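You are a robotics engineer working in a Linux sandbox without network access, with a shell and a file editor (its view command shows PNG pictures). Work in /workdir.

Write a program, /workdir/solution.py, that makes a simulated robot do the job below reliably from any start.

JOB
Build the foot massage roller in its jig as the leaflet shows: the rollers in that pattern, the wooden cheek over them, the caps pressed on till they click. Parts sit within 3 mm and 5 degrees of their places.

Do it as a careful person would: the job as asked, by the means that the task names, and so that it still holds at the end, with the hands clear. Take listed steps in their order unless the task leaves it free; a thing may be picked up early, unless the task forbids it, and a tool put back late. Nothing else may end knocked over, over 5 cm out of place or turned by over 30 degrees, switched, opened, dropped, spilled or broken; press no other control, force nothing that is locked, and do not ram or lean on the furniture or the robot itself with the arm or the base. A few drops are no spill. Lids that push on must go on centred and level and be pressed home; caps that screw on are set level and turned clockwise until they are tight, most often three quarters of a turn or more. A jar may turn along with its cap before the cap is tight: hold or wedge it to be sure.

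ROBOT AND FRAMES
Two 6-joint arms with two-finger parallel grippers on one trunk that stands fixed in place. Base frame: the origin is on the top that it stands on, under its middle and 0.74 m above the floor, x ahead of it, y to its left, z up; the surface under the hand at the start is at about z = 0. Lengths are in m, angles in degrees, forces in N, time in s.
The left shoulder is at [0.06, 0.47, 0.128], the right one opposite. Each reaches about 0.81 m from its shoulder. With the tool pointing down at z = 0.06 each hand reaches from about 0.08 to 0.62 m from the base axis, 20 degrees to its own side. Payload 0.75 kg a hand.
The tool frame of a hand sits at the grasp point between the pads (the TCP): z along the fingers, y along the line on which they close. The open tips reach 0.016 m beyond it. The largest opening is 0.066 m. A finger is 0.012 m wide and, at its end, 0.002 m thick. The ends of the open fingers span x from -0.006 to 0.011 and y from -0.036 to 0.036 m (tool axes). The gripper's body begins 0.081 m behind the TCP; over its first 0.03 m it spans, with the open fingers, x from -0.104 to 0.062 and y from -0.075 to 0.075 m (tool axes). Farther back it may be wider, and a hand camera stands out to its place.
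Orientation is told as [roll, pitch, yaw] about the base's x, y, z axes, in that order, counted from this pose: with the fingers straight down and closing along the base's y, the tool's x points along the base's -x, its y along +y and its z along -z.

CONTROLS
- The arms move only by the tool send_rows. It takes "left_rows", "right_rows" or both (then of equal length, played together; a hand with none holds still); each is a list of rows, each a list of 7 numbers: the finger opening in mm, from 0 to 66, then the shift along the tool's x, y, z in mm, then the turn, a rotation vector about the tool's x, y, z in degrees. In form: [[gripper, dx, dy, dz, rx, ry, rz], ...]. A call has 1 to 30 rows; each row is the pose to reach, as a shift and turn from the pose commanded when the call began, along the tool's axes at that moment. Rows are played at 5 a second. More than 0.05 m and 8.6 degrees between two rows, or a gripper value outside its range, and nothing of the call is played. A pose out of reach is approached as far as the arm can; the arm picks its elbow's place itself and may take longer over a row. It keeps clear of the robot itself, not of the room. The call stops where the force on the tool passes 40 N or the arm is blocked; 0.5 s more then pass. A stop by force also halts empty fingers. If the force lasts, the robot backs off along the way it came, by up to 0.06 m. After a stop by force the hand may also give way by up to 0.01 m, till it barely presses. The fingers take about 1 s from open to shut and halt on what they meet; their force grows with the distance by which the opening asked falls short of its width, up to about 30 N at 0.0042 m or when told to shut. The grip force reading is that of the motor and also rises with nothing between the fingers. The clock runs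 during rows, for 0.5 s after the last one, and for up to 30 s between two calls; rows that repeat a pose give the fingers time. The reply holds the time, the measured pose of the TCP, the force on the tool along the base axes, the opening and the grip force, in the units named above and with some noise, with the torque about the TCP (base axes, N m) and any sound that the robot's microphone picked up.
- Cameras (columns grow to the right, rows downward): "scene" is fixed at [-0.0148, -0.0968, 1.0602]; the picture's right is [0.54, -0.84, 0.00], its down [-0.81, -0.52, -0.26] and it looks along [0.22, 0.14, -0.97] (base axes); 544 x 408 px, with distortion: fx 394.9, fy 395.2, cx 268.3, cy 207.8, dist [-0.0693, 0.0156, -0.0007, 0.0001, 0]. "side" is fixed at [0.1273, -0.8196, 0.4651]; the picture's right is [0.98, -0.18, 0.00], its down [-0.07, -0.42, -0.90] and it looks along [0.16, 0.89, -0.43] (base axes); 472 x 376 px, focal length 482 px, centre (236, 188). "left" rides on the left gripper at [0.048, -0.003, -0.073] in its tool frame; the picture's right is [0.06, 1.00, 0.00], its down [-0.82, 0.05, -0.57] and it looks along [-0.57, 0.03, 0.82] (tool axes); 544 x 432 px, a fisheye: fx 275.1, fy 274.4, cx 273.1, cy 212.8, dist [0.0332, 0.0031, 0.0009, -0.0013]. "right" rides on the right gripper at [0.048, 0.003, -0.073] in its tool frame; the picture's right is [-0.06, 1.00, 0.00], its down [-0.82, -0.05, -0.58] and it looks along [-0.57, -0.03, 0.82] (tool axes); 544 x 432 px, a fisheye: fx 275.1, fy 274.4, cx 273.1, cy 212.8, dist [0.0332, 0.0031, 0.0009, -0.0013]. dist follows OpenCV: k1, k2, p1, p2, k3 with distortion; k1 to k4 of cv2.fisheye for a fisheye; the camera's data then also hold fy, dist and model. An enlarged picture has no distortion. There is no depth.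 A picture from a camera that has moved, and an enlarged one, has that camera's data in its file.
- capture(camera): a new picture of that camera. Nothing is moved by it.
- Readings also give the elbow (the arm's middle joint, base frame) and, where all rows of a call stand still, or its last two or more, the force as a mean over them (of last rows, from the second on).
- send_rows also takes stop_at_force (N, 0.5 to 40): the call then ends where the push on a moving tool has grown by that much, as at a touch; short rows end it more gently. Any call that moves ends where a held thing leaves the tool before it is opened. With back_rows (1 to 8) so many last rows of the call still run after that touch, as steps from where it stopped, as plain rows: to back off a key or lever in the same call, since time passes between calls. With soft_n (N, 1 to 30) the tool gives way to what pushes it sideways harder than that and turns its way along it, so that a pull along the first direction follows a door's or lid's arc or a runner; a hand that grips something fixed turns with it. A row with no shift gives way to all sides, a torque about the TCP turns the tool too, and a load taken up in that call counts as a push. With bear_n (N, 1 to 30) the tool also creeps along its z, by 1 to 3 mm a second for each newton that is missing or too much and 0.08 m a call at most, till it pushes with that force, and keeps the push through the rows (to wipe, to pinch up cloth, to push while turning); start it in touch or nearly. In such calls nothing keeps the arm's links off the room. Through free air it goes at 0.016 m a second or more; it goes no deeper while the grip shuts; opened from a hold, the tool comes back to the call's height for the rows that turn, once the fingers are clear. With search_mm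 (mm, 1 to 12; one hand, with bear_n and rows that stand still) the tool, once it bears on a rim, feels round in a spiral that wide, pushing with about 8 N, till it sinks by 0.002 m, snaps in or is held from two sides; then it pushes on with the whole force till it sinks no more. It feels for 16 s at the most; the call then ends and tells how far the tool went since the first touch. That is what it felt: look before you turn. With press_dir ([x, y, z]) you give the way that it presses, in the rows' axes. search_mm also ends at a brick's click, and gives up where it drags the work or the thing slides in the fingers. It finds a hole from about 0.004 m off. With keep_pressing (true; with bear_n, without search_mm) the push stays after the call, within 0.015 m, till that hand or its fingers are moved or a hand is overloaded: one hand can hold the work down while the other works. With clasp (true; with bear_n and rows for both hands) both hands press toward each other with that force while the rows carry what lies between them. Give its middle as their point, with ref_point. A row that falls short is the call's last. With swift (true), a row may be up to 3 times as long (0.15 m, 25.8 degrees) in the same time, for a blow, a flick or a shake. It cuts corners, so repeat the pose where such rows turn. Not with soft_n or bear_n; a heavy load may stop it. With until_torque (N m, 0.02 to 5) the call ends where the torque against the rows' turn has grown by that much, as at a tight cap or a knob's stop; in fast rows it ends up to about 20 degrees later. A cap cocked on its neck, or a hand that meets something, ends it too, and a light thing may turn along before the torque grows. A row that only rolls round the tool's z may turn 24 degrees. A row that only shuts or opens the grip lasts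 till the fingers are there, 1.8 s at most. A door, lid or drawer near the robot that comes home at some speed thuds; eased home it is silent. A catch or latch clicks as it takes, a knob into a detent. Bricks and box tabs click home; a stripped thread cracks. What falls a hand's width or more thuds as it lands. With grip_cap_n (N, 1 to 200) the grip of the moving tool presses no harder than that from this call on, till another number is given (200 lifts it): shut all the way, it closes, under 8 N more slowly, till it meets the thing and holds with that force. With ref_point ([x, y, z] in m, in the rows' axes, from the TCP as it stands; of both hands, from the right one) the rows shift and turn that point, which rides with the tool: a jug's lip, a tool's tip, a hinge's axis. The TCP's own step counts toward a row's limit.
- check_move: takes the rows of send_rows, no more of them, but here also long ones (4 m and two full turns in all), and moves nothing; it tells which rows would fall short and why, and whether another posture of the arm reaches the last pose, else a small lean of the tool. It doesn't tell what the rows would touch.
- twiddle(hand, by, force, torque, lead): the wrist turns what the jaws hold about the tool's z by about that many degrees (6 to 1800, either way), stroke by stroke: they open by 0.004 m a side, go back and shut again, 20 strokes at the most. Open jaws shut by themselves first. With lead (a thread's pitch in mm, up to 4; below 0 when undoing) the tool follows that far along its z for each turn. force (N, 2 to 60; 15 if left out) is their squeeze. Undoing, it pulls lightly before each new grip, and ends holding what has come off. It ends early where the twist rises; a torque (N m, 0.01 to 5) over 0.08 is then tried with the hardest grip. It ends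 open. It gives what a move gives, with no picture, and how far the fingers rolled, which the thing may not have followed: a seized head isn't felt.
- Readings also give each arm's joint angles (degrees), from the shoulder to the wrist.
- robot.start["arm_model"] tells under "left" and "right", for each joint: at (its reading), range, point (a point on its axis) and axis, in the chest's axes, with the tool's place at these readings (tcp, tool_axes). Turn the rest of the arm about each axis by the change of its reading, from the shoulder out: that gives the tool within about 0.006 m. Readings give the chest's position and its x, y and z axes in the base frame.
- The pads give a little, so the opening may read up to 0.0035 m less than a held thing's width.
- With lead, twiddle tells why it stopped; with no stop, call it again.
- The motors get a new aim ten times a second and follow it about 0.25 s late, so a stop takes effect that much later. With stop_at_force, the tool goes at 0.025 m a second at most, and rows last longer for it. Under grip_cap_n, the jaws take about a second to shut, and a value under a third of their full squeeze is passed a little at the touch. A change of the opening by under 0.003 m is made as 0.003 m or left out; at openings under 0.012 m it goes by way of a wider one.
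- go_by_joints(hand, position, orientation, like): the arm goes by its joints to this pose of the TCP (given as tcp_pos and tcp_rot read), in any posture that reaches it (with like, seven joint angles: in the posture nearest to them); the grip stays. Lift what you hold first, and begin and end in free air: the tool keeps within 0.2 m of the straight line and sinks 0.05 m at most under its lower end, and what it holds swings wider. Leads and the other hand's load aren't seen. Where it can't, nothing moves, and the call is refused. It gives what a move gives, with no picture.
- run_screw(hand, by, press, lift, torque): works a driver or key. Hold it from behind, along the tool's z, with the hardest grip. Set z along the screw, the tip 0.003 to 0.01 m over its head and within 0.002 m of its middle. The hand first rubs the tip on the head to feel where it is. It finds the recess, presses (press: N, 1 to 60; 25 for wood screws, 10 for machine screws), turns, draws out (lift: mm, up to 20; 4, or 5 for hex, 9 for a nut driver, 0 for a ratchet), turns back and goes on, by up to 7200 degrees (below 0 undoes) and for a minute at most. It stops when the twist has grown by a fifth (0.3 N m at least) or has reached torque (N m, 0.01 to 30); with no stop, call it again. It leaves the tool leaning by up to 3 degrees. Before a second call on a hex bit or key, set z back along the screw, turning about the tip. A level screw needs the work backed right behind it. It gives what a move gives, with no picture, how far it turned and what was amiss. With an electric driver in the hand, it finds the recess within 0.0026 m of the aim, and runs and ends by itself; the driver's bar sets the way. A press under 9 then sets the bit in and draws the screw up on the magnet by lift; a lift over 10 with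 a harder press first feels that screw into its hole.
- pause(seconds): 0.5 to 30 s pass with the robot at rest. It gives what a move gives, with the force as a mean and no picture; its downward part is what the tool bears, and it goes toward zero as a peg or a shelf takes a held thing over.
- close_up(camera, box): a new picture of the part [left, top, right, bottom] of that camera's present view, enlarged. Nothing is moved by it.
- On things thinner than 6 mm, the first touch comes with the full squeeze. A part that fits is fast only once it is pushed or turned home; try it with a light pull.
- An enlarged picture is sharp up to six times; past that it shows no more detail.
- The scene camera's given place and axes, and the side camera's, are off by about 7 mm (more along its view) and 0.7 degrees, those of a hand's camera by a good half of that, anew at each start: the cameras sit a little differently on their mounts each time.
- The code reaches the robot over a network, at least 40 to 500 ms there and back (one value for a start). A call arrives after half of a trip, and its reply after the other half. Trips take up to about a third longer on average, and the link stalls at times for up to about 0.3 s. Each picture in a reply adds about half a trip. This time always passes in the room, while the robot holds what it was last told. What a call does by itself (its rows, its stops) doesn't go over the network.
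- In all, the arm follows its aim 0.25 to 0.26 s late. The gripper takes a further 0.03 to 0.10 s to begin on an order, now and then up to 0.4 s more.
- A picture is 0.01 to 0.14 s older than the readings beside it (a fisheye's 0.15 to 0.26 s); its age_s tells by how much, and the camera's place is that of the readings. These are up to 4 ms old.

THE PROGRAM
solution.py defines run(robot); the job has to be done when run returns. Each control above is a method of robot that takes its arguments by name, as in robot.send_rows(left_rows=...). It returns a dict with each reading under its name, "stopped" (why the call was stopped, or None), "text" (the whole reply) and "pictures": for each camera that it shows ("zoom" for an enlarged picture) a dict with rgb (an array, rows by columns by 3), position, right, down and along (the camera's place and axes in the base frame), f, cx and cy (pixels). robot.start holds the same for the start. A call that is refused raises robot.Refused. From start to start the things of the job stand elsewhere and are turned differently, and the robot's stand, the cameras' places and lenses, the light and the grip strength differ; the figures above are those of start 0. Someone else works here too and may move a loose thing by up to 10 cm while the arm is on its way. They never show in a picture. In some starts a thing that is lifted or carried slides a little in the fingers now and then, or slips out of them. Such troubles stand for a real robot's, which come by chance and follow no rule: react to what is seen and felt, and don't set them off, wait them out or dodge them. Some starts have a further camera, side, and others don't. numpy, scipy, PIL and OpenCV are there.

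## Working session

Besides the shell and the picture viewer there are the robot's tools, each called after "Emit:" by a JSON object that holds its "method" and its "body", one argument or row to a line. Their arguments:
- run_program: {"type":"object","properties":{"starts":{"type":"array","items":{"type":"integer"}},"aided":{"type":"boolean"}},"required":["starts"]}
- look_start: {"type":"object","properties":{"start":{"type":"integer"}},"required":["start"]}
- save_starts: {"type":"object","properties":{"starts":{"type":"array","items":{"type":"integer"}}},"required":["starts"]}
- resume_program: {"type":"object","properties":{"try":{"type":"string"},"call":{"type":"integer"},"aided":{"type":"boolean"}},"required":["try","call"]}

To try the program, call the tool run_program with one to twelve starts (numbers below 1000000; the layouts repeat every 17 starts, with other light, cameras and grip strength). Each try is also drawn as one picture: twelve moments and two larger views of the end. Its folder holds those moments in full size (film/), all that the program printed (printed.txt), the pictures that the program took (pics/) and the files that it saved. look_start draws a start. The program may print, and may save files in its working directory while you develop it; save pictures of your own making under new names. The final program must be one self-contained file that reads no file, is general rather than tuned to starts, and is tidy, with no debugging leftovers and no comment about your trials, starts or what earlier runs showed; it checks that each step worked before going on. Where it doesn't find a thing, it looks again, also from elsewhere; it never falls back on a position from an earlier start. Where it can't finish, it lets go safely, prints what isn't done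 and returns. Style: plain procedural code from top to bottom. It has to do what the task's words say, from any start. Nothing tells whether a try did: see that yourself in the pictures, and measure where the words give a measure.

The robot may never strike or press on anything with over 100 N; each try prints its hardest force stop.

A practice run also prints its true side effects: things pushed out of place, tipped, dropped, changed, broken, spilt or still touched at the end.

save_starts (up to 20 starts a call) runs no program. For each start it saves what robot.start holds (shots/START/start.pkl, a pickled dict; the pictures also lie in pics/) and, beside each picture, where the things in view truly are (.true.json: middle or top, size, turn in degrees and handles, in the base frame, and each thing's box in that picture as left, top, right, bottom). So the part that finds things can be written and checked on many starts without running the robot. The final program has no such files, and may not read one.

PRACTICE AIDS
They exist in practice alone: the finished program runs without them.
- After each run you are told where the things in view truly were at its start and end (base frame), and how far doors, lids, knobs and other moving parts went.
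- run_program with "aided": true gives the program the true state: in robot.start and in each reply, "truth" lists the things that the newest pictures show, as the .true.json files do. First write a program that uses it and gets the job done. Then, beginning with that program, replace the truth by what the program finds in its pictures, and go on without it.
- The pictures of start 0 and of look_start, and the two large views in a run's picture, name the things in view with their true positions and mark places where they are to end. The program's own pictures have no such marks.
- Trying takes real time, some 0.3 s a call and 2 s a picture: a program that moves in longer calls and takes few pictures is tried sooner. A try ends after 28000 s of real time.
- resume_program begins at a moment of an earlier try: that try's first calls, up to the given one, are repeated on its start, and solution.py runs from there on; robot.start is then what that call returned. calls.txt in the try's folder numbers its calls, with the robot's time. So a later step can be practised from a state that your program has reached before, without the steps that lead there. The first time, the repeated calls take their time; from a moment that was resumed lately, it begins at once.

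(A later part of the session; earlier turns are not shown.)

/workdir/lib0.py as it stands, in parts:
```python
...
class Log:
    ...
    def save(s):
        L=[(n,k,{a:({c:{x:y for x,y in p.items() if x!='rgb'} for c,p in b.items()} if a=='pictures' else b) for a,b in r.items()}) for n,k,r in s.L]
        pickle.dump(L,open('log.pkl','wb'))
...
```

Emit:
{"method": "run_program", "body": {
  "starts": [51017,51022,51024,51028,51029,51031,51021,51018,51025,51019,51030,51026]
}}

```text
start 51017: the program ran to its end; ended at 800 s after 453 calls; force stops 0; side effects: none; picture: runs/017_start51017/film.png
truly, at the start (base frame, m): ridged wooden roller middle [0.193, 0.246, 0.021], turned 169.0 degrees; orange barrel roller middle [0.385, -0.331, 0.021], turned 146.0 degrees; ridged wooden roller middle [0.403, -0.086, 0.021], turned 88.0 degrees; teal fluted roller middle [0.322, 0.409, 0.021], turned 41.0 degrees; ridged wooden roller middle [0.212, -0.329, 0.021], turned -18.0 degrees; teal fluted roller middle [0.389, 0.108, 0.021], turned 102.0 degrees; teal fluted roller middle [0.501, -0.293, 0.013], turned -8.0 degrees; ridged wooden roller middle [0.18, 0.344, 0.021], turned 8.0 degrees; teal fluted roller middle [0.323, -0.137, 0.021], turned -171.0 degrees; ridged wooden roller middle [0.252, -0.271, 0.021], turned 108.0 degrees; orange barrel roller middle [0.26, 0.301, 0.021], turned -43.0 degrees; ridged wooden roller middle [0.193, -0.114, 0.021], turned -110.0 degrees; dark wooden cheek middle [0.392, 0.275, 0.015], turned -90.0 degrees; black end cap middle [0.517, -0.21, 0.008], turned 14.0 degrees; black end cap middle [0.376, 0.023, 0.016], turned -5.0 degrees; black end cap middle [0.207, -0.218, 0.016], turned -144.0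 degrees
truly, at the end (base frame, m): ridged wooden roller middle [0.301, 0.084, 0.055], turned 179.0 degrees; orange barrel roller middle [0.3, 0.029, 0.055], turned -153.0 degrees; ridged wooden roller middle [0.301, 0.029, 0.107], turned 154.0 degrees; teal fluted roller middle [0.3, 0.084, 0.107], turned 8.0 degrees; ridged wooden roller middle [0.301, -0.025, 0.055], turned 4.0 degrees; teal fluted roller middle [0.3, 0.084, 0.081], turned 142.0 degrees; teal fluted roller middle [0.301, -0.026, 0.081], turned 34.0 degrees; ridged wooden roller middle [0.3, 0.084, 0.133], turned 9.0 degrees; teal fluted roller middle [0.301, -0.025, 0.107], turned -154.0 degrees; ridged wooden roller middle [0.301, -0.025, 0.133], turned 128.0 degrees; orange barrel roller middle [0.301, 0.029, 0.133], turned -73.0 degrees; ridged wooden roller middle [0.3, 0.03, 0.081], turned -98.0 degrees; dark wooden cheek middle [0.3, 0.029, 0.153], turned -90.0 degrees; black end cap middle [0.3, 0.029, 0.169], turned -23.0 degrees; black end cap middle [0.3, 0.084, 0.169], turned 77.0 degrees; black end cap middle [0.301, -0.026, 0.169], turned -141.0 degrees
The foot massage roller is built.

start 51022: the program ran to its end; ended at 800 s after 457 calls; force stops 0; side effects: none; picture: runs/017_start51022/film.png
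truly, at the start (base frame, m): ridged wooden roller middle [0.25, 0.361, 0.021], turned 80.0 degrees; orange barrel roller middle [0.472, -0.372, 0.013], turned -53.0 degrees; ridged wooden roller middle [0.145, 0.029, 0.021], turned 13.0 degrees; teal fluted roller middle [0.114, 0.172, 0.018], turned 76.0 degrees; ridged wooden roller middle [0.162, -0.253, 0.021], turned 73.0 degrees; teal fluted roller middle [0.308, 0.201, 0.021], turned 117.0 degrees; teal fluted roller middle [0.325, -0.095, 0.021], turned 0.0 degrees; ridged wooden roller middle [0.164, 0.29, 0.021], turned 37.0 degrees; teal fluted roller middle [0.132, -0.048, 0.021], turned -4.0 degrees; ridged wooden roller middle [0.234, -0.323, 0.021], turned -84.0 degrees; orange barrel roller middle [0.137, 0.11, 0.021], turned 8.0 degrees; ridged wooden roller middle [0.077, -0.139, 0.013], turned 158.0 degrees; dark wooden cheek middle [0.372, 0.324, 0.015], turned 172.0 degrees; black end cap middle [0.359, -0.172, 0.016], turned -95.0 degrees; black end cap middle [0.173, -0.353, 0.016], turned -128.0 degrees; black end cap middle [0.148, -0.193, 0.016], turned -72.0 degrees
truly, at the end (base frame, m): ridged wooden roller middle [0.249, 0.035, 0.133], turned 40.0 degrees; orange barrel roller middle [0.251, -0.019, 0.055], turned -7.0 degrees; ridged wooden roller middle [0.25, -0.02, 0.107], turned 37.0 degrees; teal fluted roller middle [0.25, 0.036, 0.081], turned -165.0 degrees; ridged wooden roller middle [0.251, -0.075, 0.133], turned 71.0 degrees; teal fluted roller middle [0.249, 0.036, 0.107], turned 87.0 degrees; teal fluted roller middle [0.251, -0.075, 0.081], turned 68.0 degrees; ridged wooden roller middle [0.25, 0.035, 0.055], turned 26.0 degrees; teal fluted roller middle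 [0.251, -0.075, 0.107], turned -23.0 degrees; ridged wooden roller middle [0.251, -0.075, 0.055], turned -56.0 degrees; orange barrel roller middle [0.25, -0.02, 0.133], turned 7.0 degrees; ridged wooden roller middle [0.251, -0.019, 0.081], turned 143.0 degrees; dark wooden cheek middle [0.25, -0.02, 0.153], turned 90.0 degrees; black end cap middle [0.25, 0.035, 0.169], turned -66.0 degrees; black end cap middle [0.25, -0.075, 0.169], turned 110.0 degrees; black end cap middle [0.25, -0.02, 0.169], turned -67.0 degrees
The foot massage roller is built.

start 51024: the program ran to its end; ended at 878 s after 445 calls; force stops 0; side effects: none; picture: runs/017_start51024/film.png
truly, at the start (base frame, m): ridged wooden roller middle [0.179, 0.31, 0.021], turned 61.0 degrees; orange barrel roller middle [0.284, -0.348, 0.021], turned -147.0 degrees; ridged wooden roller middle [0.294, 0.406, 0.021], turned 48.0 degrees; teal fluted roller middle [0.403, 0.115, 0.021], turned 107.0 degrees; ridged wooden roller middle [0.308, -0.281, 0.021], turned -156.0 degrees; teal fluted roller middle [0.247, 0.193, 0.021], turned 158.0 degrees; teal fluted roller middle [0.311, -0.115, 0.021], turned 158.0 degrees; ridged wooden roller middle [0.219, 0.089, 0.021], turned -100.0 degrees; teal fluted roller middle [0.413, -0.293, 0.021], turned -132.0 degrees; ridged wooden roller middle [0.54, -0.309, 0.013], turned -56.0 degrees; orange barrel roller middle [0.199, 0.372, 0.021], turned -130.0 degrees; ridged wooden roller middle [0.153, -0.095, 0.013], turned 119.0 degrees; dark wooden cheek middle [0.391, 0.388, 0.015], turned -98.0 degrees; black end cap middle [0.42, -0.024, 0.016], turned -155.0 degrees; black end cap middle [0.399, -0.357, 0.016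], turned -42.0 degrees; black end cap middle [0.21, -0.373, 0.016], turned -91.0 degrees
truly, at the end (base frame, m): orange barrel roller middle [0.3, 0.03, 0.055], turned -121.0 degrees; ridged wooden roller middle [0.3, 0.084, 0.133], turned 8.0 degrees; teal fluted roller middle [0.3, 0.085, 0.081], turned 96.0 degrees; ridged wooden roller middle [0.3, -0.026, 0.133], turned -129.0 degrees; teal fluted roller middle [0.3, 0.084, 0.107], turned 135.0 degrees; teal fluted roller middle [0.3, -0.025, 0.107], turned 112.0 degrees; ridged wooden roller middle [0.3, 0.029, 0.107], turned -24.0 degrees; teal fluted roller middle [0.301, -0.026, 0.081], turned -84.0 degrees; ridged wooden roller middle [0.301, -0.026, 0.055], turned 2.0 degrees; orange barrel roller middle [0.3, 0.03, 0.133], turned -156.0 degrees; ridged wooden roller middle [0.3, 0.029, 0.081], turned 87.0 degrees; dark wooden cheek middle [0.301, 0.029, 0.153], turned -90.0 degrees; black end cap middle [0.3, 0.084, 0.169], turned -123.0 degrees; black end cap middle [0.3, 0.029, 0.169], turned -23.0 degrees; black end cap middle [0.3, -0.026, 0.169], turned -172.0 degrees; white strainer middle [0.585, 0.419, 0.559], turned -90.0 degrees
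The foot massage roller is built.

start 51028: the program ran to its end; ended at 1084 s after 502 calls; force stops 0; side effects: none; picture: runs/017_start51028/film.png
truly, at the start (base frame, m): ridged wooden roller middle [0.193, 0.229, 0.021], turned 61.0 degrees; orange barrel roller middle [0.38, -0.162, 0.021], turned -150.0 degrees; ridged wooden roller middle [0.206, -0.095, 0.021], turned 147.0 degrees; teal fluted roller middle [0.307, 0.39, 0.021], turned 38.0 degrees; ridged wooden roller middle [0.302, -0.381, 0.021], turned 149.0 degrees; teal fluted roller middle [0.424, 0.337, 0.021], turned 80.0 degrees; teal fluted roller middle [0.207, -0.297, 0.021], turned -32.0 degrees; ridged wooden roller middle [0.261, 0.196, 0.021], turned -139.0 degrees; teal fluted roller middle [0.441, -0.289, 0.021], turned 18.0 degrees; ridged wooden roller middle [0.223, -0.163, 0.021], turned -71.0 degrees; orange barrel roller middle [0.156, 0.362, 0.016], turned 105.0 degrees; ridged wooden roller middle [0.326, -0.297, 0.021], turned 94.0 degrees; dark wooden cheek middle [0.181, 0.075, 0.015], turned -78.0 degrees; black end cap middle [0.547, -0.23, 0.008], turned 36.0 degrees; black end cap middle [0.247, -0.215, 0.016], turned -73.0 degrees; black end cap middle [0.477, -0.196, 0.008], turned -9.0 degrees
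truly, at the end (base frame, m): ridged wooden roller middle [0.299, 0.085, 0.133], turned 55.0 degrees; orange barrel roller middle [0.301, 0.029, 0.055], turned -134.0 degrees; ridged wooden roller middle [0.3, 0.03, 0.107], turned -146.0 degrees; teal fluted roller middle [0.3, 0.084, 0.107], turned -6.0 degrees; ridged wooden roller middle [0.301, -0.025, 0.055], turned -173.0 degrees; teal fluted roller middle [0.3, 0.084, 0.081], turned 64.0 degrees; teal fluted roller middle [0.301, -0.025, 0.081], turned -19.0 degrees; ridged wooden roller middle [0.3, 0.084, 0.055], turned -162.0 degrees; teal fluted roller middle [0.301, -0.026, 0.107], turned 65.0 degrees; ridged wooden roller middle [0.301, 0.029, 0.081], turned -75.0 degrees; orange barrel roller middle [0.3, 0.029, 0.133], turned 161.0 degrees; ridged wooden roller middle [0.3, -0.026, 0.133], turned 115.0 degrees; dark wooden cheek middle [0.3, 0.03, 0.153], turned -90.0 degrees; black end cap middle [0.3, -0.026, 0.169], turned 73.0 degrees; black end cap middle [0.3, 0.029, 0.169], turned -62.0 degrees; black end cap middle [0.3, 0.084, 0.169], turned 19.0 degrees
The foot massage roller is built.

start 51029: the program ran to its end; ended at 876 s after 443 calls; force stops 0; side effects: none; picture: runs/017_start51029/film.png
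truly, at the start (base frame, m): ridged wooden roller middle [0.177, 0.344, 0.021], turned 50.0 degrees; orange barrel roller middle [0.523, -0.239, 0.013], turned -63.0 degrees; ridged wooden roller middle [0.242, 0.426, 0.021], turned 152.0 degrees; teal fluted roller middle [0.412, 0.288, 0.021], turned -139.0 degrees; ridged wooden roller middle [0.183, -0.23, 0.021], turned 98.0 degrees; teal fluted roller middle [0.22, 0.208, 0.021], turned -109.0 degrees; teal fluted roller middle [0.188, -0.017, 0.021], turned -30.0 degrees; ridged wooden roller middle [0.165, 0.131, 0.018], turned 121.0 degrees; teal fluted roller middle [0.25, -0.239, 0.021], turned 24.0 degrees; ridged wooden roller middle [0.216, -0.304, 0.021], turned 179.0 degrees; orange barrel roller middle [0.242, 0.344, 0.021], turned -157.0 degrees; ridged wooden roller middle [0.238, -0.104, 0.021], turned 11.0 degrees; dark wooden cheek middle [0.435, 0.412, 0.015], turned 27.0 degrees; black end cap middle [0.29, -0.308, 0.016], turned 150.0 degrees; black end cap middle [0.372, -0.29, 0.016], turned 130.0 degrees; black end cap middle [0.429, -0.318, 0.016], turned -71.0 degrees
truly, at the end (base frame, m): ridged wooden roller middle [0.301, 0.134, 0.055], turned 6.0 degrees; orange barrel roller middle [0.301, 0.079, 0.055], turned -33.0 degrees; ridged wooden roller middle [0.301, 0.134, 0.133], turned 96.0 degrees; teal fluted roller middle [0.301, 0.134, 0.107], turned -175.0 degrees; ridged wooden roller middle [0.3, 0.024, 0.133], turned 82.0 degrees; teal fluted roller middle [0.301, 0.134, 0.081], turned -160.0 degrees; teal fluted roller middle [0.3, 0.025, 0.107], turned -12.0 degrees; ridged wooden roller middle [0.3, 0.08, 0.107], turned -129.0 degrees; teal fluted roller middle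 [0.3, 0.025, 0.081], turned 83.0 degrees; ridged wooden roller middle [0.3, 0.025, 0.055], turned -176.0 degrees; orange barrel roller middle [0.3, 0.08, 0.133], turned 172.0 degrees; ridged wooden roller middle [0.301, 0.079, 0.081], turned 23.0 degrees; dark wooden cheek middle [0.3, 0.079, 0.153], turned -90.0 degrees; black end cap middle [0.3, 0.08, 0.169], turned 49.0 degrees; black end cap middle [0.3, 0.135, 0.169], turned 23.0 degrees; black end cap middle [0.3, 0.025, 0.169], turned -8.0 degrees
The foot massage roller is built.

start 51031: the program ran to its end; ended at 1056 s after 581 calls; force stops 0; side effects: none; picture: runs/017_start51031/film.png
truly, at the start (base frame, m): ridged wooden roller middle [0.077, 0.277, 0.013], turned 28.0 degrees; orange barrel roller middle [0.279, -0.461, 0.021], turned 136.0 degrees; ridged wooden roller middle [0.222, 0.299, 0.021], turned 7.0 degrees; teal fluted roller middle [0.063, 0.123, 0.013], turned -166.0 degrees; ridged wooden roller middle [0.189, -0.088, 0.021], turned -95.0 degrees; teal fluted roller middle [0.145, 0.105, 0.013], turned 79.0 degrees; teal fluted roller middle [0.31, -0.375, 0.021], turned 25.0 degrees; ridged wooden roller middle [0.193, -0.022, 0.021], turned 113.0 degrees; teal fluted roller middle [0.291, -0.318, 0.021], turned 116.0 degrees; ridged wooden roller middle [0.165, -0.33, 0.018], turned -125.0 degrees; orange barrel roller middle [0.279, 0.213, 0.021], turned -132.0 degrees; ridged wooden roller middle [0.377, -0.321, 0.021], turned 27.0 degrees; dark wooden cheek middle [0.49, 0.19, 0.012], turned -9.0 degrees; black end cap middle [0.328, -0.437, 0.016], turned -18.0 degrees; black end cap middle [0.463, -0.364, 0.01], turned 92.0 degrees; black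 end cap middle [0.498, -0.433, 0.008], turned 43.0 degrees
truly, at the end (base frame, m): ridged wooden roller middle [0.3, -0.014, 0.055], turned 142.0 degrees; orange barrel roller middle [0.301, -0.07, 0.055], turned -178.0 degrees; ridged wooden roller middle [0.3, -0.125, 0.133], turned 109.0 degrees; teal fluted roller middle [0.301, -0.015, 0.107], turned 132.0 degrees; ridged wooden roller middle [0.301, -0.07, 0.081], turned -95.0 degrees; teal fluted roller middle [0.301, -0.014, 0.081], turned 52.0 degrees; teal fluted roller middle [0.3, -0.125, 0.081], turned 0.0 degrees; ridged wooden roller middle [0.301, -0.07, 0.107], turned 128.0 degrees; teal fluted roller middle [0.3, -0.125, 0.107], turned 81.0 degrees; ridged wooden roller middle [0.3, -0.015, 0.133], turned 96.0 degrees; orange barrel roller middle [0.3, -0.07, 0.133], turned -29.0 degrees; ridged wooden roller middle [0.3, -0.124, 0.055], turned 59.0 degrees; dark wooden cheek middle [0.3, -0.07, 0.153], turned -90.0 degrees; black end cap middle [0.3, -0.125, 0.169], turned 23.0 degrees; black end cap middle [0.3, -0.015, 0.169], turned -18.0 degrees; black end cap middle [0.3, -0.07, 0.169], turned 85.0 degrees
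The foot massage roller is built.

start 51021: the program ran to its end; ended at 998 s after 490 calls; force stops 0; side effects: none; picture: runs/017_start51021/film.png
truly, at the start (base frame, m): ridged wooden roller middle [0.226, 0.264, 0.021], turned 129.0 degrees; orange barrel roller middle [0.144, -0.297, 0.021], turned 152.0 degrees; ridged wooden roller middle [0.132, 0.025, 0.021], turned 147.0 degrees; teal fluted roller middle [0.305, 0.479, 0.021], turned 20.0 degrees; ridged wooden roller middle [0.355, -0.28, 0.021], turned 88.0 degrees; teal fluted roller middle [0.162, 0.107, 0.021], turned 38.0 degrees; teal fluted roller middle [0.344, -0.004, 0.021], turned 10.0 degrees; ridged wooden roller middle [0.041, 0.184, 0.013], turned -92.0 degrees; teal fluted roller middle [0.363, -0.332, 0.021], turned 170.0 degrees; ridged wooden roller middle [0.336, -0.09, 0.021], turned -30.0 degrees; orange barrel roller middle [0.019, 0.335, 0.013], turned 62.0 degrees; ridged wooden roller middle [0.33, 0.157, 0.021], turned -93.0 degrees; dark wooden cheek middle [0.4, 0.379, 0.015], turned -159.0 degrees; black end cap middle [0.408, -0.217, 0.01], turned 105.0 degrees; black end cap middle [0.312, -0.262, 0.016], turned 13.0 degrees; black end cap middle [0.06, -0.194, 0.008], turned 47.0 degrees
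truly, at the end (base frame, m): ridged wooden roller middle [0.25, 0.134, 0.133], turned 111.0 degrees; orange barrel roller middle [0.251, 0.079, 0.055], turned -55.0 degrees; ridged wooden roller middle [0.251, 0.08, 0.081], turned 163.0 degrees; teal fluted roller middle [0.251, 0.134, 0.107], turned -47.0 degrees; ridged wooden roller middle [0.251, 0.024, 0.055], turned -170.0 degrees; teal fluted roller middle [0.251, 0.135, 0.081], turned 147.0 degrees; teal fluted roller middle [0.251, 0.025, 0.107], turned -37.0 degrees; ridged wooden roller middle [0.251, 0.134, 0.055], turned -52.0 degrees; teal fluted roller middle [0.25, 0.025, 0.081], turned -141.0 degrees; ridged wooden roller middle [0.251, 0.024, 0.133], turned -23.0 degrees; orange barrel roller middle [0.251, 0.08, 0.133], turned 72.0 degrees; ridged wooden roller middle [0.25, 0.079, 0.107], turned 38.0 degrees; dark wooden cheek middle [0.25, 0.08, 0.153], turned 90.0 degrees; black end cap middle [0.251, 0.134, 0.169], turned -50.0 degrees; black end cap middle [0.251, 0.024, 0.169], turned 41.0 degrees; black end cap middle [0.251, 0.079, 0.169], turned 94.0 degrees
The foot massage roller is built.

start 51018: the program ran to its end; ended at 972 s after 470 calls; force stops 0; side effects: none; picture: runs/017_start51018/film.png
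truly, at the start (base frame, m): ridged wooden roller middle [0.164, 0.213, 0.021], turned 165.0 degrees; orange barrel roller middle [0.244, -0.412, 0.021], turned -99.0 degrees; ridged wooden roller middle [0.128, 0.298, 0.021], turned -167.0 degrees; teal fluted roller middle [0.228, 0.349, 0.021], turned 65.0 degrees; ridged wooden roller middle [0.349, -0.343, 0.021], turned -23.0 degrees; teal fluted roller middle [0.48, 0.205, 0.013], turned -141.0 degrees; teal fluted roller middle [0.136, -0.085, 0.021], turned 136.0 degrees; ridged wooden roller middle [0.166, -0.003, 0.021], turned 28.0 degrees; teal fluted roller middle [0.203, -0.273, 0.021], turned 131.0 degrees; ridged wooden roller middle [0.117, -0.173, 0.019], turned -61.0 degrees; orange barrel roller middle [0.206, 0.278, 0.021], turned -37.0 degrees; ridged wooden roller middle [0.358, -0.156, 0.021], turned -76.0 degrees; dark wooden cheek middle [0.288, 0.364, 0.015], turned 90.0 degrees; black end cap middle [0.14, -0.375, 0.016], turned 19.0 degrees; black end cap middle [0.18, -0.371, 0.016], turned 48.0 degrees; black end cap middle [0.392, -0.414, 0.016], turned 83.0 degrees
truly, at the end (base frame, m): ridged wooden roller middle [0.25, 0.035, 0.055], turned 172.0 degrees; orange barrel roller middle [0.249, -0.02, 0.055], turned -51.0 degrees; ridged wooden roller middle [0.249, 0.035, 0.133], turned -173.0 degrees; teal fluted roller middle [0.25, 0.034, 0.107], turned 172.0 degrees; ridged wooden roller middle [0.25, -0.076, 0.055], turned 13.0 degrees; teal fluted roller middle [0.249, 0.034, 0.081], turned -173.0 degrees; teal fluted roller middle [0.249, -0.076, 0.107], turned 112.0 degrees; ridged wooden roller middle [0.249, -0.02, 0.107], turned 52.0 degrees; teal fluted roller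 middle [0.25, -0.075, 0.081], turned 131.0 degrees; ridged wooden roller middle [0.249, -0.076, 0.133], turned -68.0 degrees; orange barrel roller middle [0.25, -0.02, 0.133], turned -60.0 degrees; ridged wooden roller middle [0.249, -0.02, 0.081], turned -71.0 degrees; dark wooden cheek middle [0.25, -0.021, 0.153], turned 90.0 degrees; black end cap middle [0.25, -0.02, 0.169], turned -64.0 degrees; black end cap middle [0.25, 0.035, 0.169], turned -142.0 degrees; black end cap middle [0.25, -0.075, 0.169], turned 140.0 degrees
The foot massage roller is built.

start 51025: the program ran to its end; ended at 757 s after 443 calls; force stops 0; side effects: none; picture: runs/017_start51025/film.png
truly, at the start (base frame, m): ridged wooden roller middle [0.28, 0.378, 0.021], turned 6.0 degrees; orange barrel roller middle [0.205, 0.102, 0.021], turned -75.0 degrees; ridged wooden roller middle [0.322, 0.278, 0.021], turned 124.0 degrees; teal fluted roller middle [0.248, 0.433, 0.021], turned 64.0 degrees; ridged wooden roller middle [0.383, -0.033, 0.021], turned -117.0 degrees; teal fluted roller middle [0.09, 0.257, 0.013], turned -155.0 degrees; teal fluted roller middle [0.229, -0.138, 0.021], turned 79.0 degrees; ridged wooden roller middle [0.353, 0.416, 0.021], turned -147.0 degrees; teal fluted roller middle [0.39, -0.372, 0.021], turned -52.0 degrees; ridged wooden roller middle [0.293, -0.381, 0.021], turned -96.0 degrees; orange barrel roller middle [0.471, 0.331, 0.013], turned -53.0 degrees; ridged wooden roller middle [0.345, -0.269, 0.021], turned 179.0 degrees; dark wooden cheek middle [0.394, 0.289, 0.015], turned 93.0 degrees; black end cap middle [0.374, -0.205, 0.016], turned 58.0 degrees; black end cap middle [0.038, -0.113, 0.008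], turned -103.0 degrees; black end cap middle [0.222, -0.381, 0.016], turned -92.0 degrees
truly, at the end (base frame, m): ridged wooden roller middle [0.299, 0.084, 0.055], turned -27.0 degrees; orange barrel roller middle [0.3, 0.029, 0.055], turned -160.0 degrees; ridged wooden roller middle [0.299, 0.029, 0.107], turned 80.0 degrees; teal fluted roller middle [0.299, 0.084, 0.107], turned 16.0 degrees; ridged wooden roller middle [0.3, 0.029, 0.081], turned -175.0 degrees; teal fluted roller middle [0.299, 0.085, 0.081], turned -126.0 degrees; teal fluted roller middle [0.3, -0.026, 0.107], turned 68.0 degrees; ridged wooden roller middle [0.3, 0.084, 0.133], turned -173.0 degrees; teal fluted roller middle [0.3, -0.025, 0.081], turned -13.0 degrees; ridged wooden roller middle [0.301, -0.026, 0.055], turned -97.0 degrees; orange barrel roller middle [0.3, 0.029, 0.133], turned -109.0 degrees; ridged wooden roller middle [0.299, -0.026, 0.133], turned -160.0 degrees; dark wooden cheek middle [0.3, 0.029, 0.153], turned 90.0 degrees; black end cap middle [0.3, 0.029, 0.169], turned 62.0 degrees; black end cap middle [0.3, 0.084, 0.169], turned 146.0 degrees; black end cap middle [0.3, -0.026, 0.169], turned -154.0 degrees
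The foot massage roller is built.

start 51019: the program ran to its end; ended at 890 s after 435 calls; force stops 0; side effects: none; picture: runs/017_start51019/film.png
truly, at the start (base frame, m): ridged wooden roller middle [0.26, 0.125, 0.021], turned -19.0 degrees; orange barrel roller middle [0.469, -0.404, 0.016], turned 109.0 degrees; ridged wooden roller middle [0.179, -0.205, 0.021], turned -92.0 degrees; teal fluted roller middle [0.5, 0.236, 0.013], turned 143.0 degrees; ridged wooden roller middle [0.115, -0.263, 0.013], turned -16.0 degrees; teal fluted roller middle [0.331, 0.14, 0.021], turned -12.0 degrees; teal fluted roller middle [0.324, -0.326, 0.021], turned 39.0 degrees; ridged wooden roller middle [0.39, 0.187, 0.021], turned 165.0 degrees; teal fluted roller middle [0.134, -0.114, 0.013], turned -15.0 degrees; ridged wooden roller middle [0.221, -0.128, 0.021], turned 166.0 degrees; orange barrel roller middle [0.043, 0.21, 0.013], turned -14.0 degrees; ridged wooden roller middle [0.375, -0.406, 0.021], turned -5.0 degrees; dark wooden cheek middle [0.258, 0.333, 0.015], turned -16.0 degrees; black end cap middle [0.291, -0.379, 0.016], turned 54.0 degrees; black end cap middle [0.408, -0.479, 0.016], turned 103.0 degrees; black end cap middle [0.252, -0.284, 0.016], turned -74.0 degrees
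truly, at the end (base frame, m): ridged wooden roller middle [0.299, -0.016, 0.055], turned -42.0 degrees; orange barrel roller middle [0.3, -0.07, 0.055], turned -172.0 degrees; ridged wooden roller middle [0.299, -0.07, 0.081], turned -98.0 degrees; teal fluted roller middle [0.299, -0.015, 0.107], turned 114.0 degrees; ridged wooden roller middle [0.299, -0.125, 0.133], turned -37.0 degrees; teal fluted roller middle [0.3, -0.015, 0.081], turned -51.0 degrees; teal fluted roller middle [0.3, -0.126, 0.081], turned 79.0 degrees; ridged wooden roller middle [0.3, -0.015, 0.133], turned 152.0 degrees; teal fluted roller middle [0.3, -0.126, 0.107], turned -34.0 degrees; ridged wooden roller middle [0.3, -0.07, 0.107], turned 93.0 degrees; orange barrel roller middle [0.299, -0.07, 0.133], turned 127.0 degrees; ridged wooden roller middle [0.3, -0.125, 0.055], turned 38.0 degrees; dark wooden cheek middle [0.299, -0.071, 0.153], turned 90.0 degrees; black end cap middle [0.299, -0.07, 0.169], turned 87.0 degrees; black end cap middle [0.299, -0.125, 0.169], turned 164.0 degrees; black end cap middle [0.3, -0.015, 0.169], turned -64.0 degrees
The foot massage roller is built.

start 51030: the program ran to its end; ended at 851 s after 448 calls; force stops 0; side effects: none; picture: runs/017_start51030/film.png
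truly, at the start (base frame, m): ridged wooden roller middle [0.392, 0.198, 0.021], turned 162.0 degrees; orange barrel roller middle [0.369, -0.223, 0.021], turned 81.0 degrees; ridged wooden roller middle [0.212, -0.063, 0.021], turned -176.0 degrees; teal fluted roller middle [0.339, 0.243, 0.021], turned -1.0 degrees; ridged wooden roller middle [0.283, -0.35, 0.021], turned -58.0 degrees; teal fluted roller middle [0.193, 0.034, 0.021], turned 178.0 degrees; teal fluted roller middle [0.197, -0.218, 0.021], turned 40.0 degrees; ridged wooden roller middle [0.432, 0.311, 0.021], turned 129.0 degrees; teal fluted roller middle [0.557, -0.306, 0.013], turned -163.0 degrees; ridged wooden roller middle [0.375, -0.007, 0.021], turned 93.0 degrees; orange barrel roller middle [0.208, 0.161, 0.021], turned 135.0 degrees; ridged wooden roller middle [0.505, -0.233, 0.013], turned 73.0 degrees; dark wooden cheek middle [0.032, 0.249, 0.007], turned -132.0 degrees; black end cap middle [0.253, -0.138, 0.016], turned -145.0 degrees; black end cap middle [0.345, -0.348, 0.016], turned -73.0 degrees; black end cap middle [0.162, -0.272, 0.01], turned 92.0 degrees
truly, at the end (base frame, m): ridged wooden roller middle [0.3, 0.085, 0.055], turned 143.0 degrees; orange barrel roller middle [0.299, 0.029, 0.055], turned 102.0 degrees; ridged wooden roller middle [0.299, 0.029, 0.081], turned 143.0 degrees; teal fluted roller middle [0.3, 0.084, 0.107], turned -22.0 degrees; ridged wooden roller middle [0.3, -0.026, 0.055], turned -18.0 degrees; teal fluted roller middle [0.299, 0.084, 0.081], turned 167.0 degrees; teal fluted roller middle [0.3, -0.026, 0.107], turned 51.0 degrees; ridged wooden roller middle [0.3, 0.084, 0.133], turned 76.0 degrees; teal fluted roller middle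 [0.3, -0.026, 0.081], turned -108.0 degrees; ridged wooden roller middle [0.3, 0.029, 0.107], turned 30.0 degrees; orange barrel roller middle [0.301, 0.029, 0.133], turned 147.0 degrees; ridged wooden roller middle [0.3, -0.026, 0.133], turned 64.0 degrees; dark wooden cheek middle [0.3, 0.029, 0.153], turned -90.0 degrees; black end cap middle [0.3, 0.085, 0.169], turned 138.0 degrees; black end cap middle [0.3, -0.025, 0.169], turned -56.0 degrees; black end cap middle [0.3, 0.03, 0.169], turned 21.0 degrees
The foot massage roller is built.

start 51026: the program ran to its end; ended at 770 s after 456 calls; force stops 0; side effects: none; picture: runs/017_start51026/film.png
truly, at the start (base frame, m): ridged wooden roller middle [0.203, 0.002, 0.021], turned 173.0 degrees; orange barrel roller middle [0.207, -0.307, 0.021], turned 82.0 degrees; ridged wooden roller middle [0.203, 0.257, 0.021], turned -11.0 degrees; teal fluted roller middle [0.249, 0.195, 0.021], turned -48.0 degrees; ridged wooden roller middle [0.343, -0.457, 0.021], turned 78.0 degrees; teal fluted roller middle [0.214, -0.083, 0.021], turned 167.0 degrees; teal fluted roller middle [0.064, -0.21, 0.013], turned 88.0 degrees; ridged wooden roller middle [0.412, -0.009, 0.021], turned -42.0 degrees; teal fluted roller middle [0.482, -0.337, 0.013], turned -30.0 degrees; ridged wooden roller middle [0.262, -0.264, 0.021], turned -81.0 degrees; orange barrel roller middle [0.323, 0.244, 0.021], turned -32.0 degrees; ridged wooden roller middle [0.198, -0.36, 0.021], turned 81.0 degrees; dark wooden cheek middle [0.456, 0.219, 0.014], turned -158.0 degrees; black end cap middle [0.223, -0.469, 0.016], turned 134.0 degrees; black end cap middle [0.206, -0.226, 0.016], turned -27.0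 degrees; black end cap middle [0.425, -0.324, 0.016], turned -147.0 degrees
truly, at the end (base frame, m): ridged wooden roller middle [0.301, -0.015, 0.055], turned 143.0 degrees; orange barrel roller middle [0.301, -0.07, 0.055], turned 69.0 degrees; ridged wooden roller middle [0.301, -0.015, 0.133], turned -20.0 degrees; teal fluted roller middle [0.3, -0.015, 0.107], turned -46.0 degrees; ridged wooden roller middle [0.301, -0.125, 0.055], turned 135.0 degrees; teal fluted roller middle [0.301, -0.015, 0.081], turned 142.0 degrees; teal fluted roller middle [0.301, -0.125, 0.107], turned 64.0 degrees; ridged wooden roller middle [0.301, -0.07, 0.107], turned -20.0 degrees; teal fluted roller middle [0.301, -0.125, 0.081], turned 127.0 degrees; ridged wooden roller middle [0.301, -0.07, 0.081], turned -58.0 degrees; orange barrel roller middle [0.301, -0.07, 0.133], turned -162.0 degrees; ridged wooden roller middle [0.301, -0.124, 0.133], turned 101.0 degrees; dark wooden cheek middle [0.301, -0.07, 0.153], turned 90.0 degrees; black end cap middle [0.301, -0.125, 0.169], turned 59.0 degrees; black end cap middle [0.301, -0.015, 0.169], turned -17.0 degrees; black end cap middle [0.301, -0.07, 0.169], turned -108.0 degrees
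The foot massage roller is built.
```

```bash
cd /workdir && md5sum solution.py final_017.py && ls runs | grep 017_ && ls runs/017_start51024 && head -c 1500 runs/017_start51024/calls.txt && cat runs/017_start51024/printed.txt
```

```text
942b346b2bad25a25570cdbeff06f6f5  solution.py
942b346b2bad25a25570cdbeff06f6f5  final_017.py
017_start51017
017_start51018
017_start51019
017_start51021
017_start51022
017_start51024
017_start51025
017_start51026
017_start51028
017_start51029
017_start51030
017_start51031
calls.txt
film
film.png
pics
printed.txt
solution.py
1 3.6 s send_rows
2 4.6 s go_by_joints
3 8.5 s send_rows
4 9.5 s go_by_joints
5 9.8 s capture
6 14.4 s send_rows
7 15.7 s pause
8 16.0 s capture
9 18.6 s send_rows
10 19.9 s pause
11 20.1 s capture
12 23.1 s send_rows
13 24.4 s pause
14 24.7 s capture
15 27.0 s send_rows
16 28.4 s pause
17 28.6 s capture
18 32.8 s send_rows
19 34.1 s pause
20 34.4 s capture
21 37.9 s send_rows
22 39.2 s pause
23 39.5 s capture
24 41.9 s send_rows
25 43.1 s pause
26 43.5 s capture
27 47.6 s send_rows
28 52.1 s send_rows
29 53.4 s pause
30 53.7 s capture
31 56.6 s send_rows
32 57.9 s pause
33 58.2 s capture
34 61.2 s send_rows
35 62.5 s pause
36 62.8 s capture
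37 65.1 s send_rows
38 66.5 s pause
39 66.8 s capture
40 70.9 s send_rows
41 72.2 s pause
42 72.5 s capture
43 75.9 s send_rows
44 77.2 s pause
45 77.5 s capture
46 79.8 s send_rows
47 81.1 s pause
48 81.4 s capture
49 116.1 s send_rows
50 117.4 s pause
51 117.8 s capture
52 120.1 s pause
53 120.4 s close_up
54 122.2 s send_rows
55 123.8 s send_rows
56 125.2 s send_rows
57 126.8 s send_rows
58 132.1 s send_rows
59 133.4 s pause
60 133.7 s close_up
61 135.6 s send_rows
62 137.6 s send_rows
63 138.9 s pause
64 139.2 s close_up
65 141.6 s send_rows
66 142.8 s send_rows
67 145.2 s send_rows
68 149.0 s send_rows
69 150.4 s pause
70 150.7 s close_up
71 159.1 s send_rows
72 160.4 s pause
73 160.7 s capture
74 162.6 s pause
75 162.9 s close_up
76 164.7 s send_rows
77 166.3 s send_rows
78 167.7 s send_rows
79 169.3 s send_rows
80 175.0 s send_rowsThe foot massage roller is built.
```

View /workdir/runs/017_start51024/film.png

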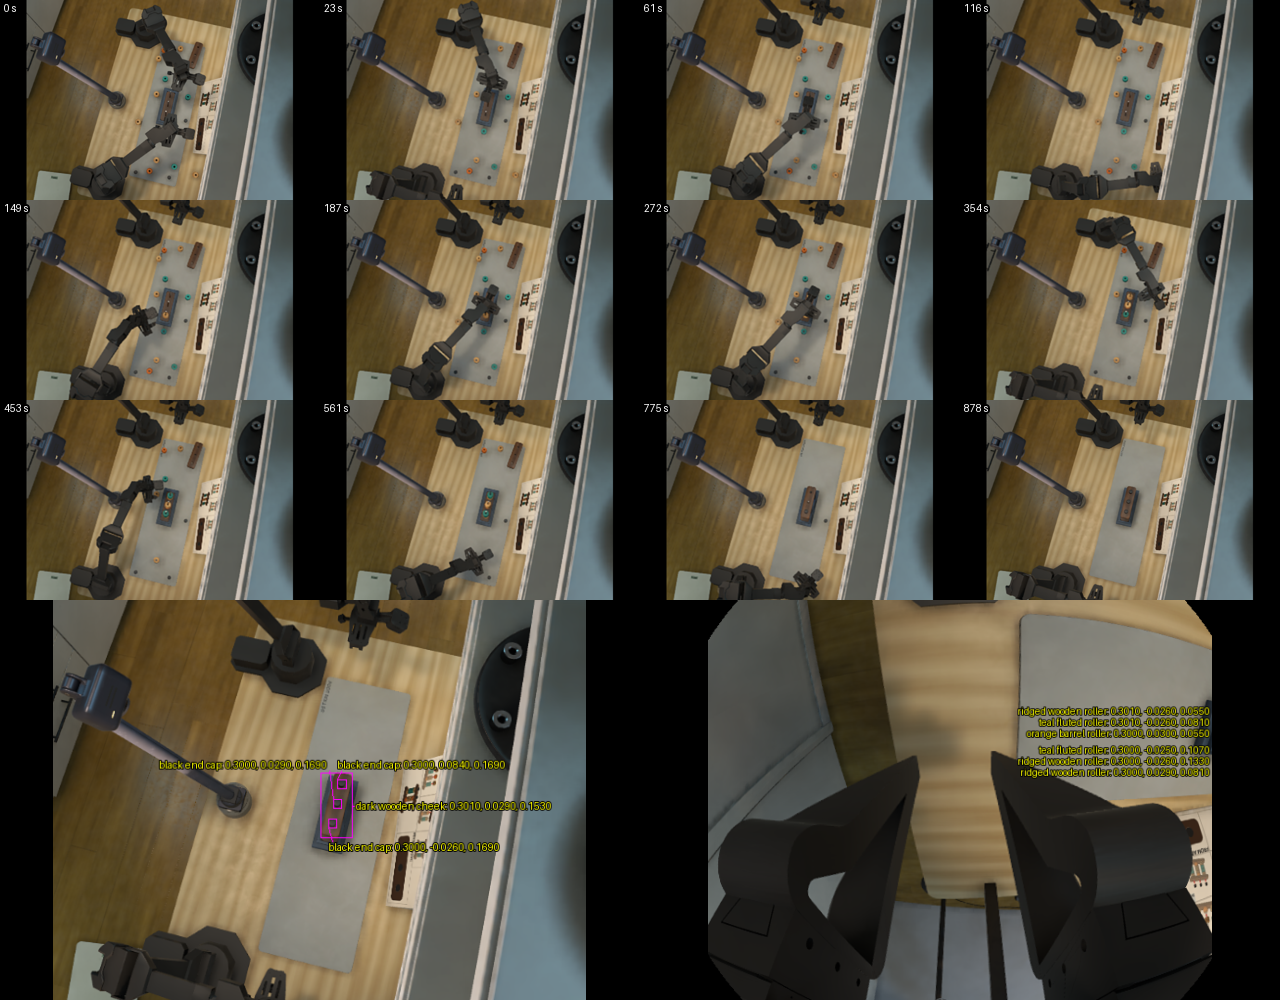

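```bash
cd /workdir && for d in runs/017_*; do echo "$d calls=$(wc -l < $d/calls.txt) last=$(tail -n1 $d/calls.txt) | $(cat $d/printed.txt | tr '\n' ' ')"; done; cat runs/017_*/calls.txt | awk '{ $1="";$2="";$3=""; print}' | sort | uniq -c | sort -rn | head -20; ls runs/017_start51024/film; ls runs/017_start51024/pics | tail
```

```text
runs/017_start51017 calls=453 last=453 799.9 s send_rows | The foot massage roller is built. 
runs/017_start51018 calls=470 last=470 972.1 s send_rows | The foot massage roller is built. 
runs/017_start51019 calls=435 last=435 890.1 s send_rows | The foot massage roller is built. 
runs/017_start51021 calls=490 last=490 998.0 s send_rows | The foot massage roller is built. 
runs/017_start51022 calls=457 last=457 799.8 s send_rows | The foot massage roller is built. 
runs/017_start51024 calls=445 last=445 878.2 s send_rows | The foot massage roller is built. 
runs/017_start51025 calls=443 last=443 756.5 s send_rows | The foot massage roller is built. 
runs/017_start51026 calls=456 last=456 770.0 s send_rows | The foot massage roller is built. 
runs/017_start51028 calls=502 last=502 1083.4 s send_rows | The foot massage roller is built. 
runs/017_start51029 calls=443 last=443 876.3 s send_rows | The foot massage roller is built. 
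runs/017_start51030 calls=448 last=448 851.4 s send_rows | The foot massage roller is built. 
runs/017_start51031 calls=581 last=581 1056.4 s send_rows | The foot massage roller is built. 
   3191    send_rows
   1198    pause
    746    close_up
    464    capture
     24    go_by_joints
00_0s.png
01_23s.png
02_61s.png
03_116s.png
04_149s.png
05_187s.png
06_272s.png
07_354s.png
08_453s.png
09_561s.png
10_775s.png
11_878s.png
468_left.json
468_left.png
470_zoom.json
470_zoom.png
477_zoom.json
477_zoom.png
483_zoom.json
483_zoom.png
491_zoom.json
491_zoom.png
```

```bash
cd /workdir && ls runs/017_start51024/pics/*.png | wc -l && ls runs/017_start51024/pics/*.png | xargs -n1 basename | tr '\n' ' ' && python3 - <<'E'
from PIL import Image, ImageDraw
import glob,os
fs=sorted(glob.glob('runs/017_start51024/pics/*.png'))
fs=fs[-30:]
W,H=260,200
im=Image.new('RGB',(W*6,H*5))
for i,f in enumerate(fs):
    a=Image.open(f).convert('RGB'); a.thumbnail((W,H)); ImageDraw.Draw(a).text((3,3),os.path.basename(f),fill=(255,255,0))
    im.paste(a,((i%6)*W,(i//6)*H))
im.save('/tmp/sheet_51024.png')
E
```

```text
99
000_left.png 000_right.png 000_scene.png 000_side.png 006_scene.png 010_left.png 013_left.png 017_left.png 021_left.png 025_left.png 029_left.png 032_left.png 038_right.png 041_right.png 045_right.png 049_right.png 053_right.png 056_right.png 060_right.png 064_right.png 066_zoom.png 075_zoom.png 079_zoom.png 087_zoom.png 091_right.png 093_zoom.png 101_zoom.png 107_zoom.png 114_zoom.png 119_left.png 121_zoom.png 129_zoom.png 136_zoom.png 143_zoom.png 148_right.png 150_zoom.png 158_zoom.png 162_zoom.png 169_zoom.png 175_left.png 177_zoom.png 185_zoom.png 189_zoom.png 195_zoom.png 199_left.png 201_zoom.png 208_zoom.png 216_zoom.png 222_zoom.png 228_right.png 230_zoom.png 239_zoom.png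 243_zoom.png 249_zoom.png 253_right.png 255_zoom.png 263_zoom.png 266_zoom.png 271_zoom.png 277_zoom.png 282_left.png 284_zoom.png 291_zoom.png 296_zoom.png 302_zoom.png 306_right.png 308_zoom.png 316_zoom.png 320_zoom.png 326_zoom.png 331_left.png 333_zoom.png 341_zoom.png 347_zoom.png 354_zoom.png 357_left.png 359_zoom.png 366_zoom.png 371_zoom.png 377_zoom.png 381_left.png 389_left.png 393_left.png 399_left.png 404_right.png 407_zoom.png 415_zoom.png 420_zoom.png 428_zoom.png 433_right.png 435_zoom.png 443_zoom.png 453_zoom.png 463_zoom.png 468_left.png 470_zoom.png 477_zoom.png 483_zoom.png 491_zoom.png 
```

View /tmp/sheet_51024.png

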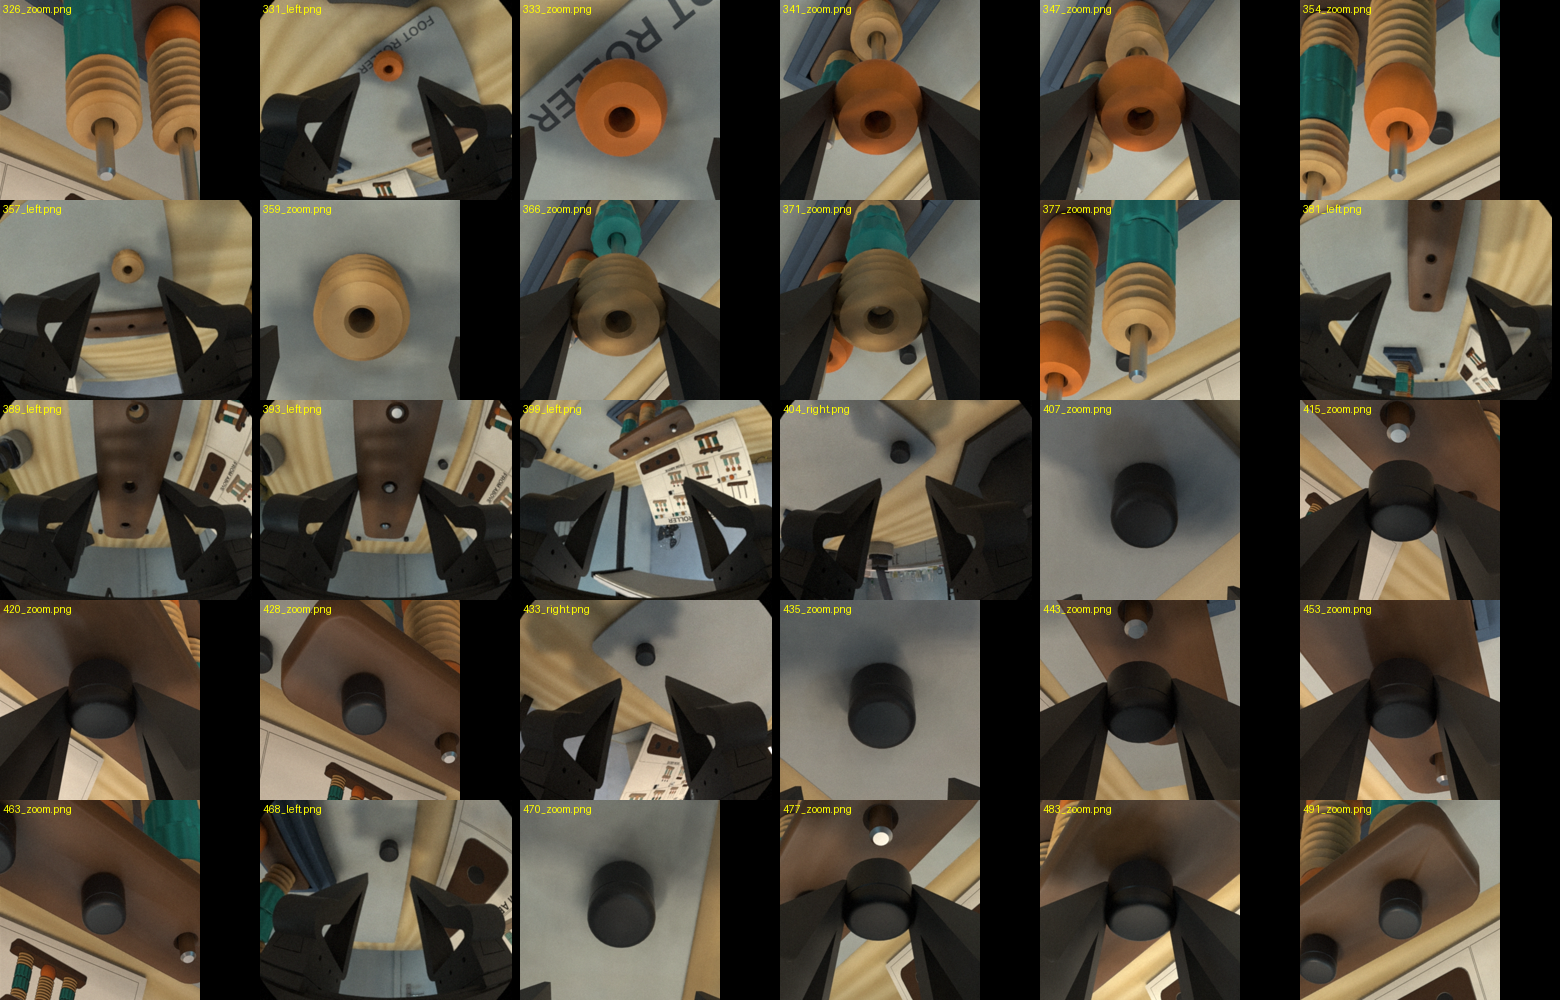

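```bash
cd /workdir && python3 - <<'E'
from PIL import Image, ImageDraw
import glob,os
d='runs/017_start51024/pics/'
a=Image.open(d+'381_left.png').convert('RGB').crop((160,290,300,432)).resize((560,568),Image.LANCZOS)
im=Image.new('RGB',(1500,600))
im.paste(a,(0,0))
for i,n in enumerate(['114_zoom.png','143_zoom.png']):
    b=Image.open(d+n).convert('RGB'); b.thumbnail((460,460)); ImageDraw.Draw(b).text((3,3),n,fill=(255,255,0)); im.paste(b,(570+465*i,0))
im.save('/tmp/left_rod.png')
fs=sorted(glob.glob('runs/017_start51031/pics/*.png'))[20:]
print(len(fs))
W,H=150,130
cols=12
im=Image.new('RGB',(W*cols,H*((len(fs)+cols-1)//cols)))
for i,f in enumerate(fs):
    a=Image.open(f).convert('RGB'); a.thumbnail((W,H)); ImageDraw.Draw(a).text((3,3),os.path.basename(f)[:-4],fill=(255,255,0))
    im.paste(a,((i%cols)*W,(i//cols)*H))
im.save('/tmp/sheet_51031.png')
E
```

```text
111
```

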